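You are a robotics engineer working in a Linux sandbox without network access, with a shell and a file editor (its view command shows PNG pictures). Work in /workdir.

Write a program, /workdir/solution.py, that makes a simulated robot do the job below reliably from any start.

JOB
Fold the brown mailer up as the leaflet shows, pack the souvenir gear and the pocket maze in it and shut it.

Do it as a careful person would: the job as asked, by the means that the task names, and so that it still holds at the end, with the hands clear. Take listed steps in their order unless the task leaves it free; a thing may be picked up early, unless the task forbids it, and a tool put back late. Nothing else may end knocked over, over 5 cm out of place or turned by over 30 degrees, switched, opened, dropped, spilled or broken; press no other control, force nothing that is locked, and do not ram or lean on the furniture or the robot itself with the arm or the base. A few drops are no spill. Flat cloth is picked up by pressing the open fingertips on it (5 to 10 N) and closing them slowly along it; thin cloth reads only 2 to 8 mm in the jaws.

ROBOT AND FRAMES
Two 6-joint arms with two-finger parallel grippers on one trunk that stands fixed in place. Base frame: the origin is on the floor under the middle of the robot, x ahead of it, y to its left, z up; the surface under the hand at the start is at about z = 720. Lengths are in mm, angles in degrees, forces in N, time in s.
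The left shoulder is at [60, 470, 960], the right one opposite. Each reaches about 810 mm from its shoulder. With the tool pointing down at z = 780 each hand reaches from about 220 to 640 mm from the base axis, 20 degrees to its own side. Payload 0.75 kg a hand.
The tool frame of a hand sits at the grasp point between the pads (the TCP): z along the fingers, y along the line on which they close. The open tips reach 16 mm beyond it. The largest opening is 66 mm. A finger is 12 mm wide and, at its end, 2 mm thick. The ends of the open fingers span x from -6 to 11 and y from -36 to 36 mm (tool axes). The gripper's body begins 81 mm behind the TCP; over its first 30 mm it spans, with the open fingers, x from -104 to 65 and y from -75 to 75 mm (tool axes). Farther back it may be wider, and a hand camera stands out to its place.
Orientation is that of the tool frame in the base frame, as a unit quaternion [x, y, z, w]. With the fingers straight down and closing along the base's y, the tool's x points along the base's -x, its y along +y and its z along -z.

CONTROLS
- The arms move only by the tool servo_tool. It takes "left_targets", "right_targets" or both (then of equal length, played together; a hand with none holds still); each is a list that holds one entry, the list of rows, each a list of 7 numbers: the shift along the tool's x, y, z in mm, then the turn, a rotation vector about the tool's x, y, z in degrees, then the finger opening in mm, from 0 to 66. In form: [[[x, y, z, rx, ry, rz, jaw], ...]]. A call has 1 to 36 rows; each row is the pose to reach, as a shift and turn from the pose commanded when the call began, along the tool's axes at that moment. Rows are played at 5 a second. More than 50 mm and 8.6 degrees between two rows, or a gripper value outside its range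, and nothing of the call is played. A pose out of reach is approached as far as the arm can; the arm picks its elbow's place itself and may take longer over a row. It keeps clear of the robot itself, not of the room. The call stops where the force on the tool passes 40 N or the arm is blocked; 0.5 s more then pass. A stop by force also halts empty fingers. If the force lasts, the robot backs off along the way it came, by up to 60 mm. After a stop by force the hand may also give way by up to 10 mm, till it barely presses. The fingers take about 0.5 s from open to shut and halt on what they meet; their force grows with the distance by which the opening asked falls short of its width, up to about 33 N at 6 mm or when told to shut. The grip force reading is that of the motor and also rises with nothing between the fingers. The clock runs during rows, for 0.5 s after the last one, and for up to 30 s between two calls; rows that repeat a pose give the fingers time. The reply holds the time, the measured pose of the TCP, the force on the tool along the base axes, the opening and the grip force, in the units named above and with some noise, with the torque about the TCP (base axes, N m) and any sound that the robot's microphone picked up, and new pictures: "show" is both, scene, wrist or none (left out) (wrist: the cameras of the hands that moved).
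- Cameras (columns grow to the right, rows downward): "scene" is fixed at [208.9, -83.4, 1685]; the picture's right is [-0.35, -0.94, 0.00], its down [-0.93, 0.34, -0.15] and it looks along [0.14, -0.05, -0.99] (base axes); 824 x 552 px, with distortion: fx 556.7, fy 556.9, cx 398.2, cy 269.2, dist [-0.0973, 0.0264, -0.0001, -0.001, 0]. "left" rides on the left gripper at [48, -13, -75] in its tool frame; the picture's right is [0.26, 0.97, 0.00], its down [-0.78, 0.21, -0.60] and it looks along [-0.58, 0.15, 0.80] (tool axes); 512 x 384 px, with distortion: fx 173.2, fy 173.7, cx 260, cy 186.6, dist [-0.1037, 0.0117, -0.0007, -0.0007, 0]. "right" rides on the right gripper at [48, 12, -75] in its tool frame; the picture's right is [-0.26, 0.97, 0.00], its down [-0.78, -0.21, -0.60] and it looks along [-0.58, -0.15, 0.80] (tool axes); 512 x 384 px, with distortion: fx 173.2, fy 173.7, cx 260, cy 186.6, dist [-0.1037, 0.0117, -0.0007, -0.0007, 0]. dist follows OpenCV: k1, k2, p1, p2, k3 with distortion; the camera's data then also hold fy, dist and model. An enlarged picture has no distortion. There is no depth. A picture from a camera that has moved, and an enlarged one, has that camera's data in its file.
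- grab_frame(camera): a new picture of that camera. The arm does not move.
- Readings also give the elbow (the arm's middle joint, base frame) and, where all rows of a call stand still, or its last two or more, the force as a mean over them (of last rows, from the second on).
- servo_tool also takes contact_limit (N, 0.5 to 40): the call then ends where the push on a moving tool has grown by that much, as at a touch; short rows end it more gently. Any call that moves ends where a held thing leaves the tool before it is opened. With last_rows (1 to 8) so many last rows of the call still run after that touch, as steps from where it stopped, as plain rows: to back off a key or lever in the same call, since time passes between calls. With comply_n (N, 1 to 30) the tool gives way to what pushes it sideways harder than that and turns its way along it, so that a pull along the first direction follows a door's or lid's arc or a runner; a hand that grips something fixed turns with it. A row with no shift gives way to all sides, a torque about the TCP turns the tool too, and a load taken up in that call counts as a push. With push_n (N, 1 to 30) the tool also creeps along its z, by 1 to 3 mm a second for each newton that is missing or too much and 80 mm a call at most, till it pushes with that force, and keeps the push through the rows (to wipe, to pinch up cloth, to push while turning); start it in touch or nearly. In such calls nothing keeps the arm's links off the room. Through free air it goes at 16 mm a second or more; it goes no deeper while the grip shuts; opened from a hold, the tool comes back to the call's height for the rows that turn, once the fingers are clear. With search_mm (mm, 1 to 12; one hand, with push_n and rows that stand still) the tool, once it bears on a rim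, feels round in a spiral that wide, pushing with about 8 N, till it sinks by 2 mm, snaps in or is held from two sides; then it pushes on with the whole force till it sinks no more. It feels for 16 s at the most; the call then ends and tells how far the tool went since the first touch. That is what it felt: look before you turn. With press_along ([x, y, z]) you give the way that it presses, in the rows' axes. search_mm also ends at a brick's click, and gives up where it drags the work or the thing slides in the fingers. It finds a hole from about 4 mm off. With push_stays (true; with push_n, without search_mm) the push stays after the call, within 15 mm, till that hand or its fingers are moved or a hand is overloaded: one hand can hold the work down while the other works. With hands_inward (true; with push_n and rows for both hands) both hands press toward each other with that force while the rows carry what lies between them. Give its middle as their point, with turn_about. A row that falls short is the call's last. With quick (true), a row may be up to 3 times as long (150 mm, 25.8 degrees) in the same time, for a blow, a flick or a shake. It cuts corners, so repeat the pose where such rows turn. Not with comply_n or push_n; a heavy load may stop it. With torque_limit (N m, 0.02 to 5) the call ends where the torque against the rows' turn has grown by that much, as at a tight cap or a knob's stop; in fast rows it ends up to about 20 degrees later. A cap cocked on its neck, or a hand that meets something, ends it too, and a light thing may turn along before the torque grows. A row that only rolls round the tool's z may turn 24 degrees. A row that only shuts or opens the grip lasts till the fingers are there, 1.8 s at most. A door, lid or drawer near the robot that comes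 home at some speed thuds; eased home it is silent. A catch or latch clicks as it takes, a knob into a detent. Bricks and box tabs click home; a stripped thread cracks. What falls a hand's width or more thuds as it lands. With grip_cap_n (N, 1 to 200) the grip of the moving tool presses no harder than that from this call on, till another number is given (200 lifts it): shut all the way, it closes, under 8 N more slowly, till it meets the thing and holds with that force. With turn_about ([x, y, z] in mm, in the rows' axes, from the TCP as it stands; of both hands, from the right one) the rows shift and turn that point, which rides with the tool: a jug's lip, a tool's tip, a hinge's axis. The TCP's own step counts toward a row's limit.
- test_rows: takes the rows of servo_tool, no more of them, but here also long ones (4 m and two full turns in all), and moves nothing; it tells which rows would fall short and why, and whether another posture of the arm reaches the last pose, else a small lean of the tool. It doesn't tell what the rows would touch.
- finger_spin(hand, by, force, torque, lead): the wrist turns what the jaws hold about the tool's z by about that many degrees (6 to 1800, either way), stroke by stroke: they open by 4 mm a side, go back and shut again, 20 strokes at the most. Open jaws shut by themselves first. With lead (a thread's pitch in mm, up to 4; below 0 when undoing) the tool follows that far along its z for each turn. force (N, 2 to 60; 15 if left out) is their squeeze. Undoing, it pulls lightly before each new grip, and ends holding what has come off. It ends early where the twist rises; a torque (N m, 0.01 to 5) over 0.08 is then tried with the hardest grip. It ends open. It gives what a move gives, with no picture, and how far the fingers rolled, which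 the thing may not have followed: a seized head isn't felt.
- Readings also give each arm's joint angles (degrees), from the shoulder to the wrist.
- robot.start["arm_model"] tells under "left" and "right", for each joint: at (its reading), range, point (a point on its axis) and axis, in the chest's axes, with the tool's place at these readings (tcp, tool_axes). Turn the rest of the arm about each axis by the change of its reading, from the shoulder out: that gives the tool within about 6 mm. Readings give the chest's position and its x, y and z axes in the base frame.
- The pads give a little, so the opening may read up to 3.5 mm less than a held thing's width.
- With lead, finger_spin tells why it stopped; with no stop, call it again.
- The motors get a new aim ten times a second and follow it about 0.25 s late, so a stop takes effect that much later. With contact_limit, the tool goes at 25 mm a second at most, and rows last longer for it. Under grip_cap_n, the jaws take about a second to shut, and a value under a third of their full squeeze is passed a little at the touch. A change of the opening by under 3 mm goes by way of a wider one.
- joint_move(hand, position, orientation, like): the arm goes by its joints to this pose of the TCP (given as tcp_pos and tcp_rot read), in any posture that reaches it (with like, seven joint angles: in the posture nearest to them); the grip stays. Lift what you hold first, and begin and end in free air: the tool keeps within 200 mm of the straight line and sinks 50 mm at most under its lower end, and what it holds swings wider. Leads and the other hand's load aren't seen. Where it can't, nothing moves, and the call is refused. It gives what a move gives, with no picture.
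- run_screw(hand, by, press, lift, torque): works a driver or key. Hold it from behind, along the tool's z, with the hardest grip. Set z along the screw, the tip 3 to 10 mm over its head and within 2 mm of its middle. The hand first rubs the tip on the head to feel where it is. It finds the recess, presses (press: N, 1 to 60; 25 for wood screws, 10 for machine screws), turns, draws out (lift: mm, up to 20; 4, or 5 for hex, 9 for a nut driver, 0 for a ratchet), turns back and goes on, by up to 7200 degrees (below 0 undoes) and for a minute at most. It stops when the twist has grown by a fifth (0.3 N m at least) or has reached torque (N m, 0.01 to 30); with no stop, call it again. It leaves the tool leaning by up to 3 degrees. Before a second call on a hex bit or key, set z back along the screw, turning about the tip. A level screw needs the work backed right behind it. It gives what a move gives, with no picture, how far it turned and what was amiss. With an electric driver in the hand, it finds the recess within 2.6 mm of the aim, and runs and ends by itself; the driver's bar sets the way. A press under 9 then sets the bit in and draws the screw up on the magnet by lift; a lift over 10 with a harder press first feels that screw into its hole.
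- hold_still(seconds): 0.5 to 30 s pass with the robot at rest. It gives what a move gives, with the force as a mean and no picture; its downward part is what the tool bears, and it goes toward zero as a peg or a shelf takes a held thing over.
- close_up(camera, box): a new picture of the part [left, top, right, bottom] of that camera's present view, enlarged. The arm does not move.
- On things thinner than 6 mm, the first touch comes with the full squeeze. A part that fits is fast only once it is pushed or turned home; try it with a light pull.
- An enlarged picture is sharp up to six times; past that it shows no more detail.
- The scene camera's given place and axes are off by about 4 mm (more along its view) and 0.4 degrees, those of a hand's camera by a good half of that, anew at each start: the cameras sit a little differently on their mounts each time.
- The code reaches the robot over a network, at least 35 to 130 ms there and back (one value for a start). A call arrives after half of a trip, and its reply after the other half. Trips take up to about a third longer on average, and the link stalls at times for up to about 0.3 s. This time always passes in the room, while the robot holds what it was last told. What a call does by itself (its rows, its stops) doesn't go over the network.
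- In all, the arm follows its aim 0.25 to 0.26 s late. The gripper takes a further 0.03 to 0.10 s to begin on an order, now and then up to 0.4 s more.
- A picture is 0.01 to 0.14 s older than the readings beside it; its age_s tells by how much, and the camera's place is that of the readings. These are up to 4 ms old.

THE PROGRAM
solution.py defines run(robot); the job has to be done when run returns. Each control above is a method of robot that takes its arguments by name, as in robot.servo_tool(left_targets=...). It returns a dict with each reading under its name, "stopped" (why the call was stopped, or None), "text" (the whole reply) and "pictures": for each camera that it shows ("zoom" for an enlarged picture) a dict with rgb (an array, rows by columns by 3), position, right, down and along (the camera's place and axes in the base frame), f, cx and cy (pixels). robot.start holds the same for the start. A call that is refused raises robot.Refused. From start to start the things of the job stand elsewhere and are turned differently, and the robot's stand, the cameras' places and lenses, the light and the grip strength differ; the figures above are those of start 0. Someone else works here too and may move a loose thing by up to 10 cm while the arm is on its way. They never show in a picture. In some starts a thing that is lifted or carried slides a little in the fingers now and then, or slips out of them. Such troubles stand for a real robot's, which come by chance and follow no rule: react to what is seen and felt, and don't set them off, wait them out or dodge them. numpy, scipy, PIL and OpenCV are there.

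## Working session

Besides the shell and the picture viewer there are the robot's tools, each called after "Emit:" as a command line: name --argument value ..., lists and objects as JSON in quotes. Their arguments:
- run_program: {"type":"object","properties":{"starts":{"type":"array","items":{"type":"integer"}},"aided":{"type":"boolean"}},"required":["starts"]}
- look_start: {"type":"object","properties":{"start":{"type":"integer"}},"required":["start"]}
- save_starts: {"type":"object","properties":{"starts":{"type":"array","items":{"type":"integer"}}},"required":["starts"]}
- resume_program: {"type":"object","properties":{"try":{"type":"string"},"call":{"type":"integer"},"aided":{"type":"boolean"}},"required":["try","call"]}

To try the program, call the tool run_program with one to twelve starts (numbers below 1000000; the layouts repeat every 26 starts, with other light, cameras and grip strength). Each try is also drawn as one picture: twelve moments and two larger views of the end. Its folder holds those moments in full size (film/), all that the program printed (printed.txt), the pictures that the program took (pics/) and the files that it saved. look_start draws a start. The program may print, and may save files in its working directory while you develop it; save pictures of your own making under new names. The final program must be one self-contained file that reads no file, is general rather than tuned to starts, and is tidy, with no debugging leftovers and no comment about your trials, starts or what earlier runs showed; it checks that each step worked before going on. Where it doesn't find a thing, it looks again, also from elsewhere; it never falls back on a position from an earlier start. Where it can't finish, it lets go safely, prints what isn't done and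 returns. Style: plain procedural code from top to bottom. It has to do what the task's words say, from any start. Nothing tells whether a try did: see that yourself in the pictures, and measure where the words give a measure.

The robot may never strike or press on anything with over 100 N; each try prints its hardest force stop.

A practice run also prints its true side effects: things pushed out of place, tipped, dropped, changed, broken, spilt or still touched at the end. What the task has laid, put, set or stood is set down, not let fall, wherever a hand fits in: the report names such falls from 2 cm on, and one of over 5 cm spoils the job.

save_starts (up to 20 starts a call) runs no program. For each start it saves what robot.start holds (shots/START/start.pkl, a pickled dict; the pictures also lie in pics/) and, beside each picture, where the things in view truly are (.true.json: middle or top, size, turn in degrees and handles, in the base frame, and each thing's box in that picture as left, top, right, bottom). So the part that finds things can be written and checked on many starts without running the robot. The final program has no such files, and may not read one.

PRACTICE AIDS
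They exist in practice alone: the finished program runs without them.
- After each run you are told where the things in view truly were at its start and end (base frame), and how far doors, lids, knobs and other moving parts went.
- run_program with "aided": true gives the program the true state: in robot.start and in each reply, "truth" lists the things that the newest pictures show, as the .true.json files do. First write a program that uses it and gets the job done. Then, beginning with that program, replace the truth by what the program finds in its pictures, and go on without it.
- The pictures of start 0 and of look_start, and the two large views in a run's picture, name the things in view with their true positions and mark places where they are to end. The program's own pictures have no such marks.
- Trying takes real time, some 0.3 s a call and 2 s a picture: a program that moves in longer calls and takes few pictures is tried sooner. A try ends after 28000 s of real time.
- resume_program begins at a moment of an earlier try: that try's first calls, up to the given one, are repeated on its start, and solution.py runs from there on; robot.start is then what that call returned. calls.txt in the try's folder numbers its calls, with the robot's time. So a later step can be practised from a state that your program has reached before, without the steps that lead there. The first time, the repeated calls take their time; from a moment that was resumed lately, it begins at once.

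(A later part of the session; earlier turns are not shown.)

Emit:
resume_program --try "067_start16" --call 70

```text
start 16: the program ran to its end; ended at 178 s after 40 calls; force stops 0; side effects: none; picture: runs/072_start16/film.png
truly, at the start (base frame, mm): brown mailer middle [320.0, 151.0, 721.0], turned -67.0 degrees; souvenir gear middle [257.0, -81.0, 728.0], turned 141.0 degrees; brown mailer inside top [323.0, 153.0, 723.0], turned -67.0 degrees; pocket maze middle [543.0, -23.0, 728.0], turned -137.0 degrees; brown mailer right inner wall middle [393.0, -17.0, 721.0], turned to 0.0 degrees (shut 90.0, open 0.0); brown mailer right wall top middle [380.0, 13.0, 721.0], turned to 0.0 degrees (shut 90.0, open 0.0); brown mailer right front ear middle [289.0, 20.0, 721.0], turned to -0.0 degrees (shut 90.0, open 0.0); brown mailer right outer wall middle [367.0, 43.0, 721.0], turned to -0.0 degrees (shut 90.0, open 0.0); brown mailer right back ear middle [437.0, 84.0, 721.0], turned to 0.0 degrees (shut 90.0, open 0.0); brown mailer left back ear middle [351.0, 282.0, 721.0], turned to 0.0 degrees (shut 90.0, open 0.0); brown mailer back wall middle [395.0, 184.0, 721.0], turned to -0.0 degrees (shut 90.0, open 0.0); brown mailer left outer wall middle [273.0, 259.0, 721.0], turned to -0.0 degrees (shut 90.0, open 0.0); brown mailer front wall middle [245.0, 118.0, 721.0], turned to 0.0 degrees (shut 90.0, open 0.0); brown mailer left wall top middle [260.0, 289.0, 721.0], turned to 0.0 degrees (shut 90.0, open 0.0); brown mailer left lid wing middle [430.0, 306.0, 721.0], turned to 0.0 degrees (shut 90.0, open 0.0); brown mailer lid middle [469.0, 216.0, 721.0], turned to -0.0 degrees (shut 90.0, open 0.0)
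truly, at the end (base frame, mm): brown mailer middle [323.0, 149.0, 722.0], turned -67.0 degrees; souvenir gear middle [486.0, -135.0, 728.0], turned 80.0 degrees; brown mailer inside top [326.0, 150.0, 723.0], turned -67.0 degrees; pocket maze middle [518.0, -76.0, 728.0], turned -109.0 degrees; brown mailer left outer wall middle [276.0, 257.0, 722.0], turned to 0.0 degrees (shut 90.0, open 0.0); brown mailer back wall middle [398.0, 181.0, 721.0], turned to 0.0 degrees (shut 90.0, open 0.0); brown mailer left back ear middle [354.0, 280.0, 722.0], turned to 0.0 degrees (shut 90.0, open 0.0); brown mailer left wall top middle [263.0, 287.0, 722.0], turned to -0.0 degrees (shut 90.0, open 0.0); brown mailer front wall middle [248.0, 116.0, 722.0], turned to 0.0 degrees (shut 90.0, open 0.0); brown mailer left front ear middle [206.0, 215.0, 722.0], turned to 0.0 degrees (shut 90.0, open 0.0); brown mailer left inner wall middle [250.0, 317.0, 722.0], turned to -0.0 degrees (shut 90.0, open 0.0); brown mailer lid middle [472.0, 213.0, 722.0], turned to -0.0 degrees (shut 90.0, open 0.0); brown mailer left lid wing middle [433.0, 304.0, 722.0], turned to 0.0 degrees (shut 90.0, open 0.0); brown mailer right outer wall middle [370.0, 40.0, 722.0], turned to 0.0 degrees (shut 90.0, open 0.0); brown mailer right back ear middle [440.0, 82.0, 722.0], turned to 0.0 degrees (shut 90.0, open 0.0); brown mailer right front ear middle [292.0, 17.0, 722.0], turned to -0.0 degrees (shut 90.0, open 0.0)
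truly, parts that move: brown mailer right inner wall turns from 90 (shut) to 0 (open) degrees: 0 at the start, 0 to 0 on the way, 0 at the end; brown mailer right wall top turns from 90 (shut) to 0 (open) degrees: 0 at the start, 0 to 0 on the way, 0 at the end; brown mailer right front ear turns from 90 (shut) to 0 (open) degrees: -0 at the start, -0 to -0 on the way, -0 at the end; brown mailer right outer wall turns from 90 (shut) to 0 (open) degrees: -0 at the start, -0 to -0 on the way, 0 at the end; brown mailer right back ear turns from 90 (shut) to 0 (open) degrees: 0 at the start, 0 to 0 on the way, 0 at the end; brown mailer left back ear turns from 90 (shut) to 0 (open) degrees: 0 at the start, 0 to 0 on the way, 0 at the end; brown mailer back wall turns from 90 (shut) to 0 (open) degrees: -0 at the start, -0 to -0 on the way, 0 at the end; brown mailer left outer wall turns from 90 (shut) to 0 (open) degrees: -0 at the start, -0 to -0 on the way, 0 at the end
```

```bash
cd /workdir; cat runs/072*/dbg.txt | sed -E 's/rot \[[^]]*\]//' | cut -c1-190
```

```text
== N 0
press l tip [-39.1  20.6   2.9] err [0.9 0.6 0.5]  F [0.6 1.5 9.3] w 0.0 23.2
FIX [322.2 197.  739.2] None time: 144.8 | left_tcp_pos: [323.5, 196.8, 739.8] | left_tcp_rot: [0.523, 0.849, -0.044, 0.059] | left_contact_force: [2.1, -1.4, 11.3] | left_moment: [0.23, 0.2
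 l tip [-39.1  20.6   2.9] err [0.9 0.6 0.5]  F [ 2.1  1.4 11.3] w 0.0 23.4
 l tip [-41.   21.4  32.3] err [-1.   1.4 -0.1]  F [ 6.4  1.6 -5.8] w 0.0 24.3
FIX [326.8 194.3 783.2] None time: 147.5 | left_tcp_pos: [323.4, 199.1, 770.0] | left_tcp_rot: [0.522, 0.85, -0.042, 0.057] | left_contact_force: [4.8, -2.9, -4.2] | left_moment: [-0.09, -0.
 l tip [-41.3  21.7  33.1] err [-1.3  1.7  0.7]  F [ 4.6  3.2 -4.2] w 0.0 23.2
== N 3
press l tip [-37.5  20.1   3.2] err [2.5 0.1 0.8]  F [-3.5 -2.3  9.4] w 0.0 23.8
FIX [326.3 194.9 740.6] None time: 152.3 | left_tcp_pos: [323.9, 195.1, 740.1] | left_tcp_rot: [0.522, 0.849, -0.046, 0.061] | left_contact_force: [-1.4, -0.8, 10.4] | left_moment: [0.3, 0.2
 l tip [-37.3  20.2   3.2] err [2.7 0.2 0.8]  F [ 0.2 -1.6 10.4] w 0.0 23.4
 l tip [-40.2  20.3  34.4] err [-0.2  0.3  2. ]  F [ 7.6  2.4 -6. ] w 0.0 23.9
FIX [327.1 194.5 783.6] None time: 154.9 | left_tcp_pos: [322.5, 198.0, 771.5] | left_tcp_rot: [0.523, 0.849, -0.044, 0.059] | left_contact_force: [2.4, -2.8, -3.7] | left_moment: [-0.1, -0.
 l tip [-40.6  20.4  34.6] err [-0.6  0.4  2.2]  F [ 3.5  1.1 -3.7] w 0.0 23.2
== N 6
press l tip [-37.3  21.5   3. ] err [2.7 1.5 0.6]  F [-2.9 -0.3 11.3] w 0.0 23.7
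FIX [324.1 194.6 737.3] None time: 160.0 | left_tcp_pos: [325.0, 195.6, 739.8] | left_tcp_rot: [0.524, 0.848, -0.045, 0.061] | left_contact_force: [-0.9, 5.5, 14.6] | left_moment: [0.23, 0.2
 l tip [-37.3  21.5   2.9] err [2.7 1.5 0.5]  F [-5.4  1.4 14.6] w 0.0 23.3
 l tip [-38.9  21.1  32.6] err [1.1 1.1 0.2]  F [ 7.   3.3 -5.5] w 0.0 23.5
FIX [325.9 192.9 783.1] None time: 162.8 | left_tcp_pos: [322.9, 197.2, 769.5] | left_tcp_rot: [0.524, 0.849, -0.044, 0.06] | left_contact_force: [6.0, -4.2, -6.2] | left_moment: [-0.11, -0.
 l tip [-39.7  20.4  32.6] err [0.3 0.4 0.2]  F [ 6.3  3.8 -6.2] w 0.0 23.7
== N 12
press l tip [-39.6  19.8   3.1] err [ 0.4 -0.2  0.7]  F [-8.5 -3.7 20.7] w 0.0 23.2
FIX [321.6 196.2 733.2] None time: 167.6 | left_tcp_pos: [322.6, 196.9, 739.8] | left_tcp_rot: [0.522, 0.85, -0.044, 0.058] | left_contact_force: [-8.4, 8.7, 23.3] | left_moment: [0.1, -0.01
 l tip [-39.6  19.8   3. ] err [ 0.4 -0.2  0.6]  F [-11.3  -4.2  23.3] w 0.0 23.4
 l tip [-39.   21.3  32.8] err [1.  1.3 0.4]  F [ 5.7  2.4 -5.1] w 0.0 23.0
FIX [327.2 193.8 783.1] None time: 170.3 | left_tcp_pos: [323.7, 197.1, 769.8] | left_tcp_rot: [0.523, 0.849, -0.043, 0.059] | left_contact_force: [4.5, -4.3, -5.0] | left_moment: [-0.14, -0
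 l tip [-39.3  21.1  32.9] err [0.7 1.1 0.5]  F [ 5.7  2.4 -5. ] w 0.0 23.8
== N 20
press l tip [-39.7  19.5   2.8] err [ 0.3 -0.5  0.4]  F [-5.1 -1.  25.4] w 0.0 23.0
FIX [318.5 199.9 728.6] None time: 175.1 | left_tcp_pos: [322.5, 196.9, 739.7] | left_tcp_rot: [0.524, 0.849, -0.045, 0.056] | left_contact_force: [-4.5, 5.8, 28.7] | left_moment: [0.35, 0.2
 l tip [-39.6  19.6   2.8] err [ 0.4 -0.4  0.4]  F [-7.1 -1.8 28.7] w 0.0 23.1
 l tip [-39.7  20.9  31.8] err [ 0.3  0.9 -0.6]  F [ 4.2  1.2 -6.8] w 0.0 23.2
FIX [327.2 194.  783.3] None time: 177.7 | left_tcp_pos: [323.2, 197.7, 769.4] | left_tcp_rot: [0.522, 0.85, -0.043, 0.056] | left_contact_force: [5.2, -5.8, -4.9] | left_moment: [-0.06, -0.
 l tip [-40.1  20.9  32.5] err [-0.1  0.9  0.1]  F [ 7.4  2.4 -4.9] w 0.0 23.4
```

```bash
cd /workdir; ls runs/070_start6/pics | grep png | tail -9; ls runs/070_start6/film; sed -n '594,612p' runs/070_start6/calls.txt; python - <<'E'
import cv2,glob,numpy as np
f=sorted(glob.glob('/workdir/runs/070_start6/pics/*left.png'))[-5:-1]; g=sorted(glob.glob('/workdir/runs/070_start7/pics/*left.png'))[-5:-1]
im=np.vstack([np.hstack([cv2.imread(x) for x in F[1:]]) for F in (f,g)]); cv2.imwrite('/workdir/pics/a.png',im)
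E
```

```text
641_left.png
644_left.png
646_left.png
650_left.png
652_left.png
656_left.png
658_left.png
668_left.png
675_scene.png
00_0s.png
01_62s.png
02_91s.png
03_141s.png
04_228s.png
05_319s.png
06_480s.png
07_629s.png
08_753s.png
09_933s.png
10_1091s.png
11_1242s.png
594 1199.0 s servo_tool
595 1199.1 s grab_frame
596 1202.3 s servo_tool
597 1202.3 s grab_frame
598 1204.0 s servo_tool
599 1205.5 s joint_move
600 1207.1 s servo_tool
601 1207.2 s grab_frame
602 1209.7 s servo_tool
603 1209.8 s grab_frame
604 1215.4 s hold_still
605 1216.1 s servo_tool
606 1219.1 s servo_tool
607 1220.2 s servo_tool
608 1222.2 s servo_tool
609 1226.0 s servo_tool
610 1226.9 s joint_move
611 1230.0 s servo_tool
612 1230.0 s grab_frame
```

View /workdir/pics/a.png

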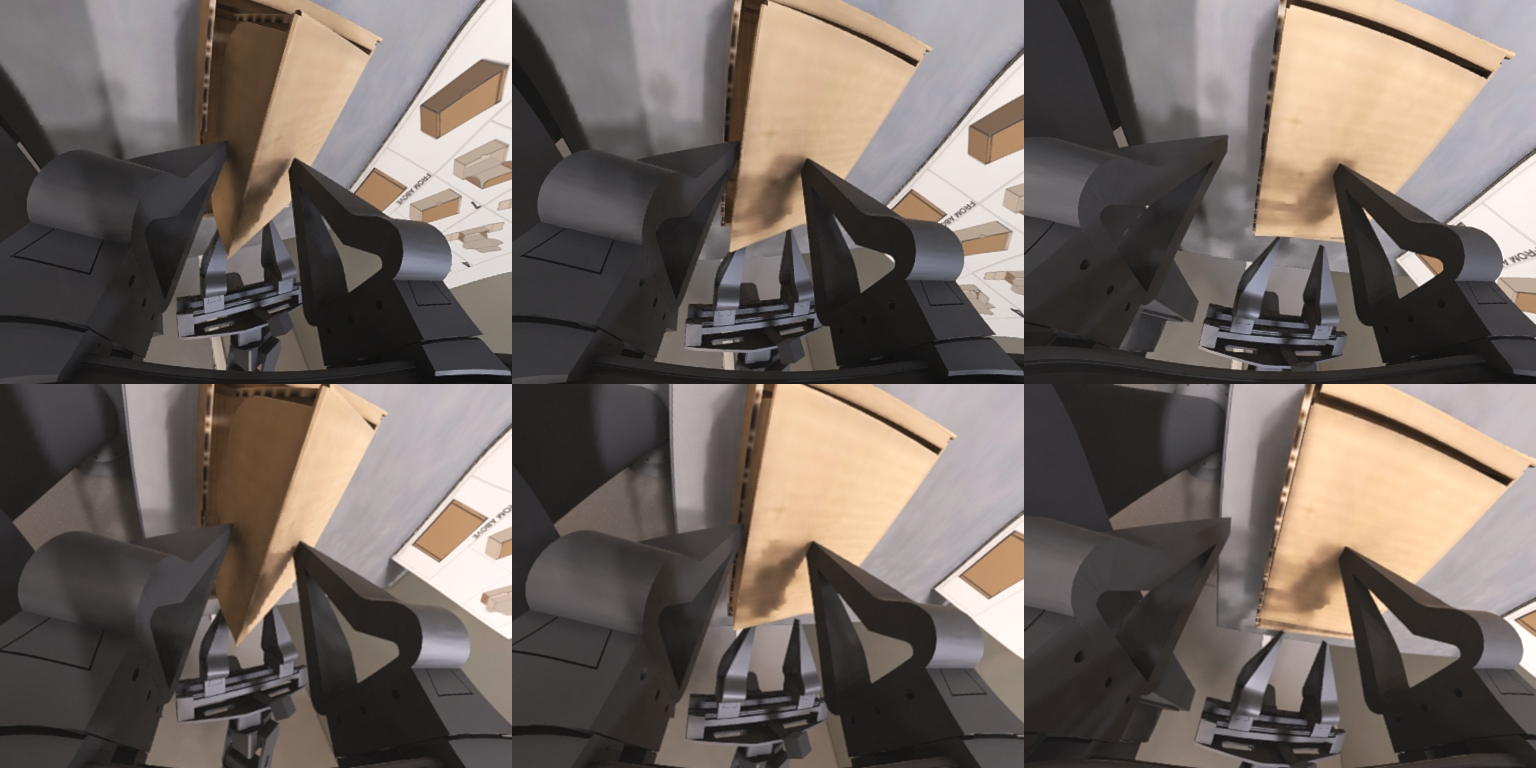

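```bash
cd /workdir/dev; cat ov.py; sed -n 1,25p t23.py
```

```text
"""offline helpers: import the solution of the present build, load logged snapshots"""
import sys, pickle, glob, json, os, types
import numpy as np, cv2
src=''.join(open('/workdir/dev/'+f).read() for f in 'core.py model.py see.py cal.py act.py fold.py box.py main.py'.split())
src='\n'.join(l for l in src.split('\n') if not l.rstrip().endswith('#D') or 'view["rgb"]' in l)
exec(src)
from u import loadpic, tile
np.set_printoptions(precision=2, suppress=True, linewidth=200)
def entries(run):
    d=glob.glob('/workdir/runs/'+run)[0]
    L=pickle.load(open(d+'/log.pkl','rb'))
    grabs=[int(l.split()[0]) for l in open(d+'/calls.txt') if 'grab_frame' in l or 'close_up' in l]
    files=sorted((f for f in glob.glob(f'{d}/pics/*.png') if not os.path.basename(f).startswith('000')), key=lambda f:int(os.path.basename(f).split('_')[0]))
    for e in L:
        e['file']=files[grabs.index(e['n'])]; assert e['h'] in os.path.basename(e['file']), e['file']
        e['by']=[w.split(':')[0] for w in e['where']]; e['run']=os.path.basename(d)
    return L
def view_of(e): return viewed(loadpic(e['file']), e['C'])
def draw(view, box, folds, C=None, scale=2, colour=(255,255,0), im=None):
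    C=view['C'] if C is None else C
    if im is None: im=cv2.resize(view['rgb'][:,:,::-1],None,fx=scale,fy=scale,interpolation=cv2.INTER_CUBIC)
    _,P,_=silhouette(view,C,frames_of(box,folds))
    for p in project(view,C,P): cv2.circle(im,(int((p[0]+.5)*scale),int((p[1]+.5)*scale)),1,colour,-1)
    return im
def save(ims,n): cv2.imwrite('/workdir/pics/a.png',tile(ims,n))
from ov import *
import glob,json
S.update(offset={h:np.zeros(6) for h in HANDS},trim={h:np.zeros((2,6)) for h in HANDS},folds={})
S['box']=pose([388,223,720],rz(-64))
h='right'
for u,v in ((185,20),(185,-20),(200,-30)):
  tips=[apply(b,[u,v,CARD]) for b in glide(FLAT_PLACE)]
  for yaw in (0,-25,-45):
    row=[]
    for out in range(15,56,5):
        R=rz(yaw)@rx(out)@DOWN@rz(yaw)
        path=[pose(t-R@TIP,R) for t in tips]
        w=min((leeway(h,lifted(T,up)),i) for i,T in enumerate(path) for up in (0,60))
        row.append('%d:%d@%d'%(out,*w))
    print(u,v,yaw,*row)
```

```bash
cd /workdir; ls dev; wc -l dev/*.py | tail -40; cat dev/box.py
```

```text
act.py
act2.py
box.py
cal.pkl
cal.py
cal1.py
core.py
dbg.py
dry.py
ed.py
fold.py
lg.py
lint.py
main.py
mk.sh
model.py
old
ov.py
p10.py
p11.py
p12.py
p13.py
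p14.py
p15.py
p16.py
p17.py
p18.py
p19.py
p6.py
p7.py
p8.py
p9.py
plan.py
pr.sh
r1.py
r2.py
r3.py
r4.py
see.py
show.py
sm.sh
t10.py
t11.py
t12.py
t13.py
t14.py
t15.py
t16.py
t17.py
t18.py
t19.py
t20.py
t21.py
t22.py
t23.py
u.py
    72 dev/main.py
   105 dev/model.py
    25 dev/ov.py
     8 dev/p10.py
    33 dev/p11.py
    14 dev/p12.py
    17 dev/p13.py
    15 dev/p14.py
    20 dev/p15.py
    38 dev/p16.py
    22 dev/p17.py
     6 dev/p18.py
    10 dev/p19.py
    13 dev/p6.py
    17 dev/p7.py
    11 dev/p8.py
     9 dev/p9.py
    85 dev/plan.py
    24 dev/r1.py
    14 dev/r2.py
    32 dev/r3.py
    18 dev/r4.py
   203 dev/see.py
    10 dev/show.py
    10 dev/t10.py
    14 dev/t11.py
    14 dev/t12.py
    19 dev/t13.py
    26 dev/t14.py
    14 dev/t15.py
    17 dev/t16.py
    16 dev/t17.py
    15 dev/t18.py
    18 dev/t19.py
    18 dev/t20.py
    16 dev/t21.py
    20 dev/t22.py
    15 dev/t23.py
    39 dev/u.py
  2699 total


# ---------------------------------------------------------------- the side walls

def release():
    """Takes off the hand that holds the mailer still."""
    if S["holder"]:
        (h, what), S["holder"] = S["holder"], None
        if what == "front":
            bear(h, 0)
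            grip(h, 30)
        unpress(h)


def pinch(h):
    """Has this hand hold the front wall upright and bear down on it."""
    def pinching(angle):
        return at(h, on("front", angle, [48, -90.4, CARD / 2]), rx(min(90 - angle, 12)) @ lean(20, 0, -90))

    for _ in range(3):
        if S["holder"] == (h, "front"):
            return
        release()
        rest(OTHER[h])
        survey(h, {"front": 4, "back": 4})
        T = pinching(fold("front"))
        swing(h, lifted(T, 70), jaw=44)
        move(h, T, step=15)
        learn(h)
        grip(h, 0)
        st(h, "pinched")  #D
        S["holder"] = (h, "front")
        if 1.2 < width(h) < 8:
            bear(h, 12)
            move(h, pinching(90), step=3)
            S["folds"]["front"] = 90
            return
        release()
    raise Failed("the front wall could not be held")


def raise_side(h):
    """Forks under the side flap and swings the outer wall up against the ears."""
    def fork(angle, r):
        return at(h, [88.3 + r * cos(angle), 0, 4.0 + r * sin(angle)], lean(57), (2.5, -33, 16))

    pinch(OTHER[h])
    survey(h, {"back": 4, f"{h} inner": 3})
    swing(h, lifted(fork(0, 140), 60), jaw=66)
    move(h, lifted(fork(0, 140), 8), step=15)
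    settle(h)
    move(h, [fork(0, 136), fork(0, 106)], step=6)
    play({h: [fork(a, 102) for a in np.arange(2, 46, 3)] + [fork(a, 100) for a in np.arange(48, 101, 4)]})
    st(h, "top"); err(h)  #D
    call("hold_still", seconds=3)
    play({h: [fork(a, 100) for a in np.arange(96, 50, -6)]})
    move(h, lifted(S["aim"][h], 30, 40))


def straddling(h, u, w, tilt=15.0, spin=180.0, fore=8.0, v=-23.0):
    """The pose of the open hand with the inner fingertip at this place and the other one outside it."""
    return at(h, [u, v, w], lean(tilt, fore, spin), (2.5, -33, 16))


def on_side(top, inner, reach):
    """The place on the inner wall's face, this far from its crease, with the outer wall upright."""
    return apply(placed("right inner", {"right outer": 90, "right top": top, "right inner": inner}), [154.1 + reach, 0, 0])[::2]


def roll_side(h):
    """Rolls the flap over the ears and leads its end down into the box."""
    swing(h, lifted(straddling(h, 190, 42, spin=202, fore=0), 50), jaw=66)
    move(h, [straddling(h, u, w, spin=spin, fore=fore)
             for u, w, spin, fore in ((190, 42, 202, 0), (160, 55, 200, 2), (123, 74, 196, 5), (92, 79, 192, 8))], step=8)
    for tops, down, inward in ((range(-10, 26, 5), 3, 6), (range(30, 61, 5), 6, 4), (range(65, 91, 5), 8, 2)):
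        lean_on(h, down, inward)
        play({h: [straddling(h, *on_side(top, 32, 13), spin=190) for top in tops]})
    truth("swept", (h,)); err(h)  #D
    call("hold_still", seconds=2)
    lean_on(h, 4)
    play({h: [straddling(h, *on_side(90, 36 + 22 * f, 13 + 39 * f), 15 - 12 * f, 190 - 10 * f, 8, -23 + 7 * f) for f in np.linspace(0, 1, 14)]})
    lean_on(h, 0)


def clamping(h, tilt):
    return at(h, [86, -16, 11], lean(tilt, 8, 180))


def seat_tabs(h):
    """Squeezes the rolled wall low down so that the tabs slide to their slots, and rocks them in."""
    move(h, clamping(h, 0))
    grip(h, 0, 7)
    grip(h, 0, 16)
    truth("squeezed", (h,)); err(h)  #D
    lean_on(h, 6)
    move(h, [clamping(h, tilt) for tilt in (6, -7, 6, -7)], rest=1)
    truth("rocked", (h,)); err(h)  #D
    lean_on(h, 0)
    move(h, clamping(h, -2))
    grip(h, 44)
    move(h, [lifted(clamping(h, 10), 10), lifted(clamping(h, 18), 85)])


def side_closed(h):
    """Looks whether a side wall stands rolled over, has sprung half open or lies as before."""
    parts = (f"{h} outer", f"{h} top", f"{h} inner", f"{h} front ear", f"{h} back ear")
    survey(h, {"back": 4}, [dict(zip(parts, angles)) for angles in ((89.5, 83, 96, 89.5, 89.5), (51, 50, 50, 82, 82), ())])
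    return fold(f"{h} top") > 70


def close_side(h):
    pinch(OTHER[h])
    if side_closed(h):
        swing(h, lifted(clamping(h, 18), 85), jaw=44)
        move(h, lifted(clamping(h, 10), 10), step=15)
    else:
        if fold(f"{OTHER[h]} top") < 70:
            push_back(h, 92, 3)
        S["clicks"] = 0
        roll_side(h)
    seat_tabs(h)
    if side_closed(h):
        press(h, at(h, [84, -25, 63], lean(15, 8, 225)), 22)
        truth("pressed", (h,))  #D
        unpress(h)


# ---------------------------------------------------------------- packing

PACK_PLACE = pose([338, 40, TABLE], rz(-90))
BEDS = ((-34, 10, 12, 8), (33, -4, -7, -3))


def slide_box():
    """Moves the box by its front wall to where it is packed and shut."""
    pinch("right")
    rest("left")
    bear("right", 4)
    play({"right": [box @ inv(S["box"]) @ S["aim"]["right"] for box in glide(PACK_PLACE)[1:]]})
    S["box"] = PACK_PLACE
    release()


def packed(name):
    return (np.abs(apply(inv(S["box"]), [*S["items"][name], TABLE])[:2]) < [70, 42]).all()


def look_inside(h, name):
    """Notes the thing's place if the hand's camera shows it on the box's floor."""
    view = snapshot(h)
    floor = apply(S["box"], block((-78, 78), (-50, 50), (14, 14), step=2))
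    hit = sample(view[name].astype(np.float32), project(view, view["C"], floor[None]))[0] > 0.5
    print("inside", name, hit.sum(), apply(inv(S["box"]), floor[hit].mean(0)) if hit.any() else "")  #D
    if hit.sum() > 120:
        S["items"][name] = floor[hit].mean(0)[:2]
    return hit.sum() > 120


def pack(name):
    """Fetches a thing from the outer parking place, round the wing, and sets it down on the box's floor."""
    h, pitch = "right", 15
    carry(name, PARKING[1])
    if not pick(h, name, S["box"][:3, :3] @ lean(0, pitch, 180)):
        return
    taken = [apply(inv(S["box"]), [*S["items"][other], TABLE])[0] for other in ITEMS if packed(other)]
    u, v, out, yaw = BEDS[bool(taken and taken[0] < 0)]
    T = at(h, [u, v, CARD + 8 + 4 * sin(pitch) + 26 * abs(sin(out))], rz(yaw) @ lean(out, pitch, 180))
    way = [at(h, [*place, 82], lean(0, pitch, 180)) for place in ((188, 140), (188, 30), (150, v))]
    move(h, [*way, lifted(T, 72)], step=25)
    if holds(h):
        move(h, lifted(T, 26), step=15)
        learn(h)
        move(h, T, step=5, rest=1)
    st(h, "down"); err(h)  #D
    if holds(h):
        grip(h, width(h) + 8)
    move(h, lifted(S["aim"][h], max(0, TABLE + 135 - S["aim"][h][2, 3]), 20), step=15)
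    grip(h, 66)
    look_inside(h, name)


def lies_inside(name):
    """Looks whether a thing lies in the box, and if not, where it is."""
    survey("right", {"back": 3})
    if not packed(name) and not look_inside("right", name):
        find_item(name)
    return packed(name)


# ---------------------------------------------------------------- the lid

SPRUNG = [{"back": 91, "lid": 54, "tuck": 54}, {"back": 91, "lid": 22, "tuck": 69}]


def hold_wall(h):
    """Has this hand lean on the outer edge of its side wall with both open fingertips."""
    if S["holder"] != (h, "side"):
        release()
        survey(h, {"back": 3})
        press(h, at(h, [87.5, -5, 63], lean(40, 4, 90)), 22, 46, 2)
        S["holder"] = (h, "side")


def on_lid(part, angle):
    return placed(part, {**S["folds"], part: angle})


def lead_tuck(far, last, reach, tilt, jaw):
    """Takes the tuck flap by its side and leads the back wall, the lid and the flap to the far angles, then to the last."""
    def keys(first, second):
        steps = np.linspace(first, second, int(np.abs(np.subtract(first, second)).max() / 5) + 2)
        frames = [placed("tuck", dict(zip(parts, angles))) for angles in steps]
        return [at(h, apply(F, [52, 213 + reach, CARD / 2]), F[:3, :3] @ rx(-90) @ lean(tilt, 0, 90)) for F in frames]

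    h, parts = "right", ("back", "lid", "tuck")
    way = keys([fold(part) for part in parts], far)
    swing(h, lifted(way[0], 0, 90), jaw=jaw)
    move(h, lifted(way[0], 0, 40))
    learn(h)
    move(h, way[0], step=15)
    grip(h, 0)
    play({h: way})
    truth("turned", (h,)); err(h)  #D
    call("hold_still", seconds=3)
    play({h: keys(far, last)})
    grip(h, 24)
    move(h, lifted(S["aim"][h], 0, 100))


def fold_tuck():
    hold_wall("left")
    survey("right", {"back": 3})
    lead_tuck((fold("back"), 0, 125), (fold("back"), 0, 71), 28, 75, 50)


def open_lid():
    """Bends a lid that has sprung up back to upright, for a new attempt."""
    hold_wall("left")
    survey("right", {"back": 3, "lid": 8, "tuck": 8}, SPRUNG)
    lead_tuck((83, -20, 70), (83, 0.2 * fold("lid"), 62), 41, 84 + fold("lid") / 6, 24)


def lid_open():
    survey("right", {"back": 4, "lid": 8, "tuck": 8}, [{"back": 84, "lid": 8, "tuck": 62}, {}])
    return fold("lid") < 20


def turn_wing(h):
    """Takes a wing from above and turns it as far as the tuck flap allows."""
    def key(angle):
        F = on_lid("right wing", angle)
        return at(h, apply(F, [112, 176, CARD / 2]), F[:3, :3] @ axes([-sin(30), -cos(30), 0], [0, 0, 1]))

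    first = fold(f"{h} wing")
    swing(h, lifted(key(first), 0, 70), jaw=44)
    move(h, key(first), step=15)
    learn(h)
    grip(h, 0)
    play({h: [key(a) for a in np.r_[first:72:4, 72]]}, rest=5)
    st(h, "turned"); err(h)  #D
    play({h: [key(a) for a in range(66, 41, -6)]})
    grip(h, 20)
    move(h, lifted(S["aim"][h], 0, 70))
    S["folds"][f"{h} wing"] = 36


def squeeze_wing(h):
    """Leads a wing round with the front finger and squeezes it toward the lid, far enough for it to spring back to square."""
    def fork(angle, jaw):
        F = on_lid("lid", fold("lid"))
        place = apply(F, [77 + 37 * cos(angle), 170, CARD / 2 + 37 * sin(angle) + 6 * max(cos(angle), 0)])
        return at(h, place, F[:3, :3] @ rx(-90) @ lean(68, 0, -90), (2.5, jaw / 2, 16))

    swing(h, lifted(fork(5, 52), 0, 80), jaw=52)
    move(h, fork(5, 52), step=20)
    learn(h)
    play({h: [fork(a, 52) for a in range(12, 101, 4)]})
    angles, jaws = (104, 108, 112, 118, 126, 134, 142, 149, 157), (48, 44, 40, 37, 33.5, 30, 26.5, 23, 18.5)
    play({h: [fork(a, jaw) for a, jaw in zip(angles, jaws)]}, {h: jaws}, rest=2)
    truth("squeezed", (h,)); err(h)  #D
    call("hold_still", seconds=5)
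    play({h: [fork(a, jaw) for a, jaw in zip(angles[::-1], jaws[::-1])]}, {h: jaws[::-1]})
    move(h, [fork(80, 48), lifted(fork(80, 48), 0, 80)], step=10)


def fold_wing(h):
    name = f"{h} wing"
    hold_wall(OTHER[h])
    survey(h, {"back": 3})
    if fold(name) < 30:
        turn_wing(h)
    squeeze_wing(h)
    S["folds"][name] = 90


def wing_square(h):
    view = survey(h, {"back": 3}, posts=(((85, -80, 170), lean(5, 25, -90)), *POSTS))
    note_unfolded(view, f"{h} wing", (10, 36, 55))
    return fold(f"{h} wing") > 70


def on_shutting(part, slope, tuck, r):
    """The place on the outside of the lid or the tuck flap, this far from its crease, with the lid sloping up by this angle."""
    return apply(placed(part, {"back": 91, "lid": 89 - slope, "tuck": tuck}), [15, PANELS[part][2] + r, 0])


def astride(h, slope, r, tuck=None, reach=35):
    """The pose with the rear fingertip on the lid, and the opening; with an angle for the tuck flap, the front one is on that."""
    rear = on_shutting("lid", slope, 0, r)
    span = np.array([0, -66.0, 0]) if tuck is None else on_shutting("tuck", slope, tuck, reach) - rear
    jaw = np.linalg.norm(span)
    return at(h, rear, rx(np.degrees(np.arctan2(-span[2], -span[1]))) @ lean(8, 0, -90), (6, -jaw / 2, 16)), jaw


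def lead_lid(h, stations):
    """Moves astride the lid through these stations. False if something holds the hand back."""
    poses, jaws = zip(*(astride(h, *station) for station in stations))
    play({h: poses}, {h: jaws}, rest=1)
    truth(f"lid {stations[-1]}", (h,)); err(h)  #D
    return gap(tool(h), poses[-1])[0] < 9


def lower_lid(h):
    """Brings the lid down till the wings are between the side walls. False if it is held back."""
    hold_wall(OTHER[h])
    survey(h, {"back": 3})
    first = max(180 - fold("back") - fold("lid"), 36)
    swing(h, lifted(astride(h, first + 12, 86)[0], 60), jaw=66)
    move(h, astride(h, first + 12, 86)[0], step=15)
    learn(h)
    return lead_lid(h, [(slope, 86) for slope in np.r_[first + 6:38:-2.5, 37]])


def leave_lid(h):
    """Lets the lid spring back under the fingertip and lifts the hand off."""
    lean_on(h, 0)
    lead_lid(h, [(slope, 86) for slope in range(40, 66, 5)])
    move(h, lifted(S["aim"][h], 50))


def crease_lid():
    """Bends the lid forward once, which takes the most force and shows whether the wings go in."""
    if not lower_lid("left"):
        S["folds"].update({f"{h} wing": 60 for h in HANDS})
    leave_lid("left")


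def tuck_in():
    """Lowers the lid, bends the tuck flap in behind the front wall and presses the lid home."""
    h = "left"
    bend = [(36, 82), (36, 78), (36, 74), (36, 68, 62), *((36, 65, tuck) for tuck in (70, 79, 88, 96, 104, 111, 118))]
    enter = [(34, 65, 118, 34), (32, 65, 118, 32), (30, 65, 118, 31), (28, 65, 118, 30), (25, 65, 116, 28), (22, 65, 113, 26),
             (19, 65, 109, 23), (16, 65, 105, 19), (13, 65, 100, 15)]
    lower = [(12, 65, 85, 14), (12, 65, 60, 14), *((slope, 67) for slope in range(11, -3, -2))]
    if not lower_lid(h):
        leave_lid(h)
        return
    for newtons, stations in ((3, bend), (6, enter), (6, lower)):
        lean_on(h, newtons)
        if not lead_lid(h, stations):
            break
    call("hold_still", seconds=5)
    bear(h, 0)
    move(h, lifted(S["aim"][h], TABLE + 200 - S["aim"][h][2, 3]), jaw=66, step=12)


def press_lid():
    press("left", at("left", [15, -20, 61], lean(8, 0, -90)), 12)
    call("hold_still", seconds=8)
    unpress("left")


def lid_angle():
    """Looks from the side how far the lid is down, with no hand on the box."""
    release()
    rest("right")
    view = survey("left", {"lid": 4}, [{"back": 91, "lid": lid, "tuck": 88} for lid in (90, 75)] + SPRUNG)
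    if fold("lid") > 66:
        note_unfolded(view, "lid", (25, 54))
    return fold("lid")
```

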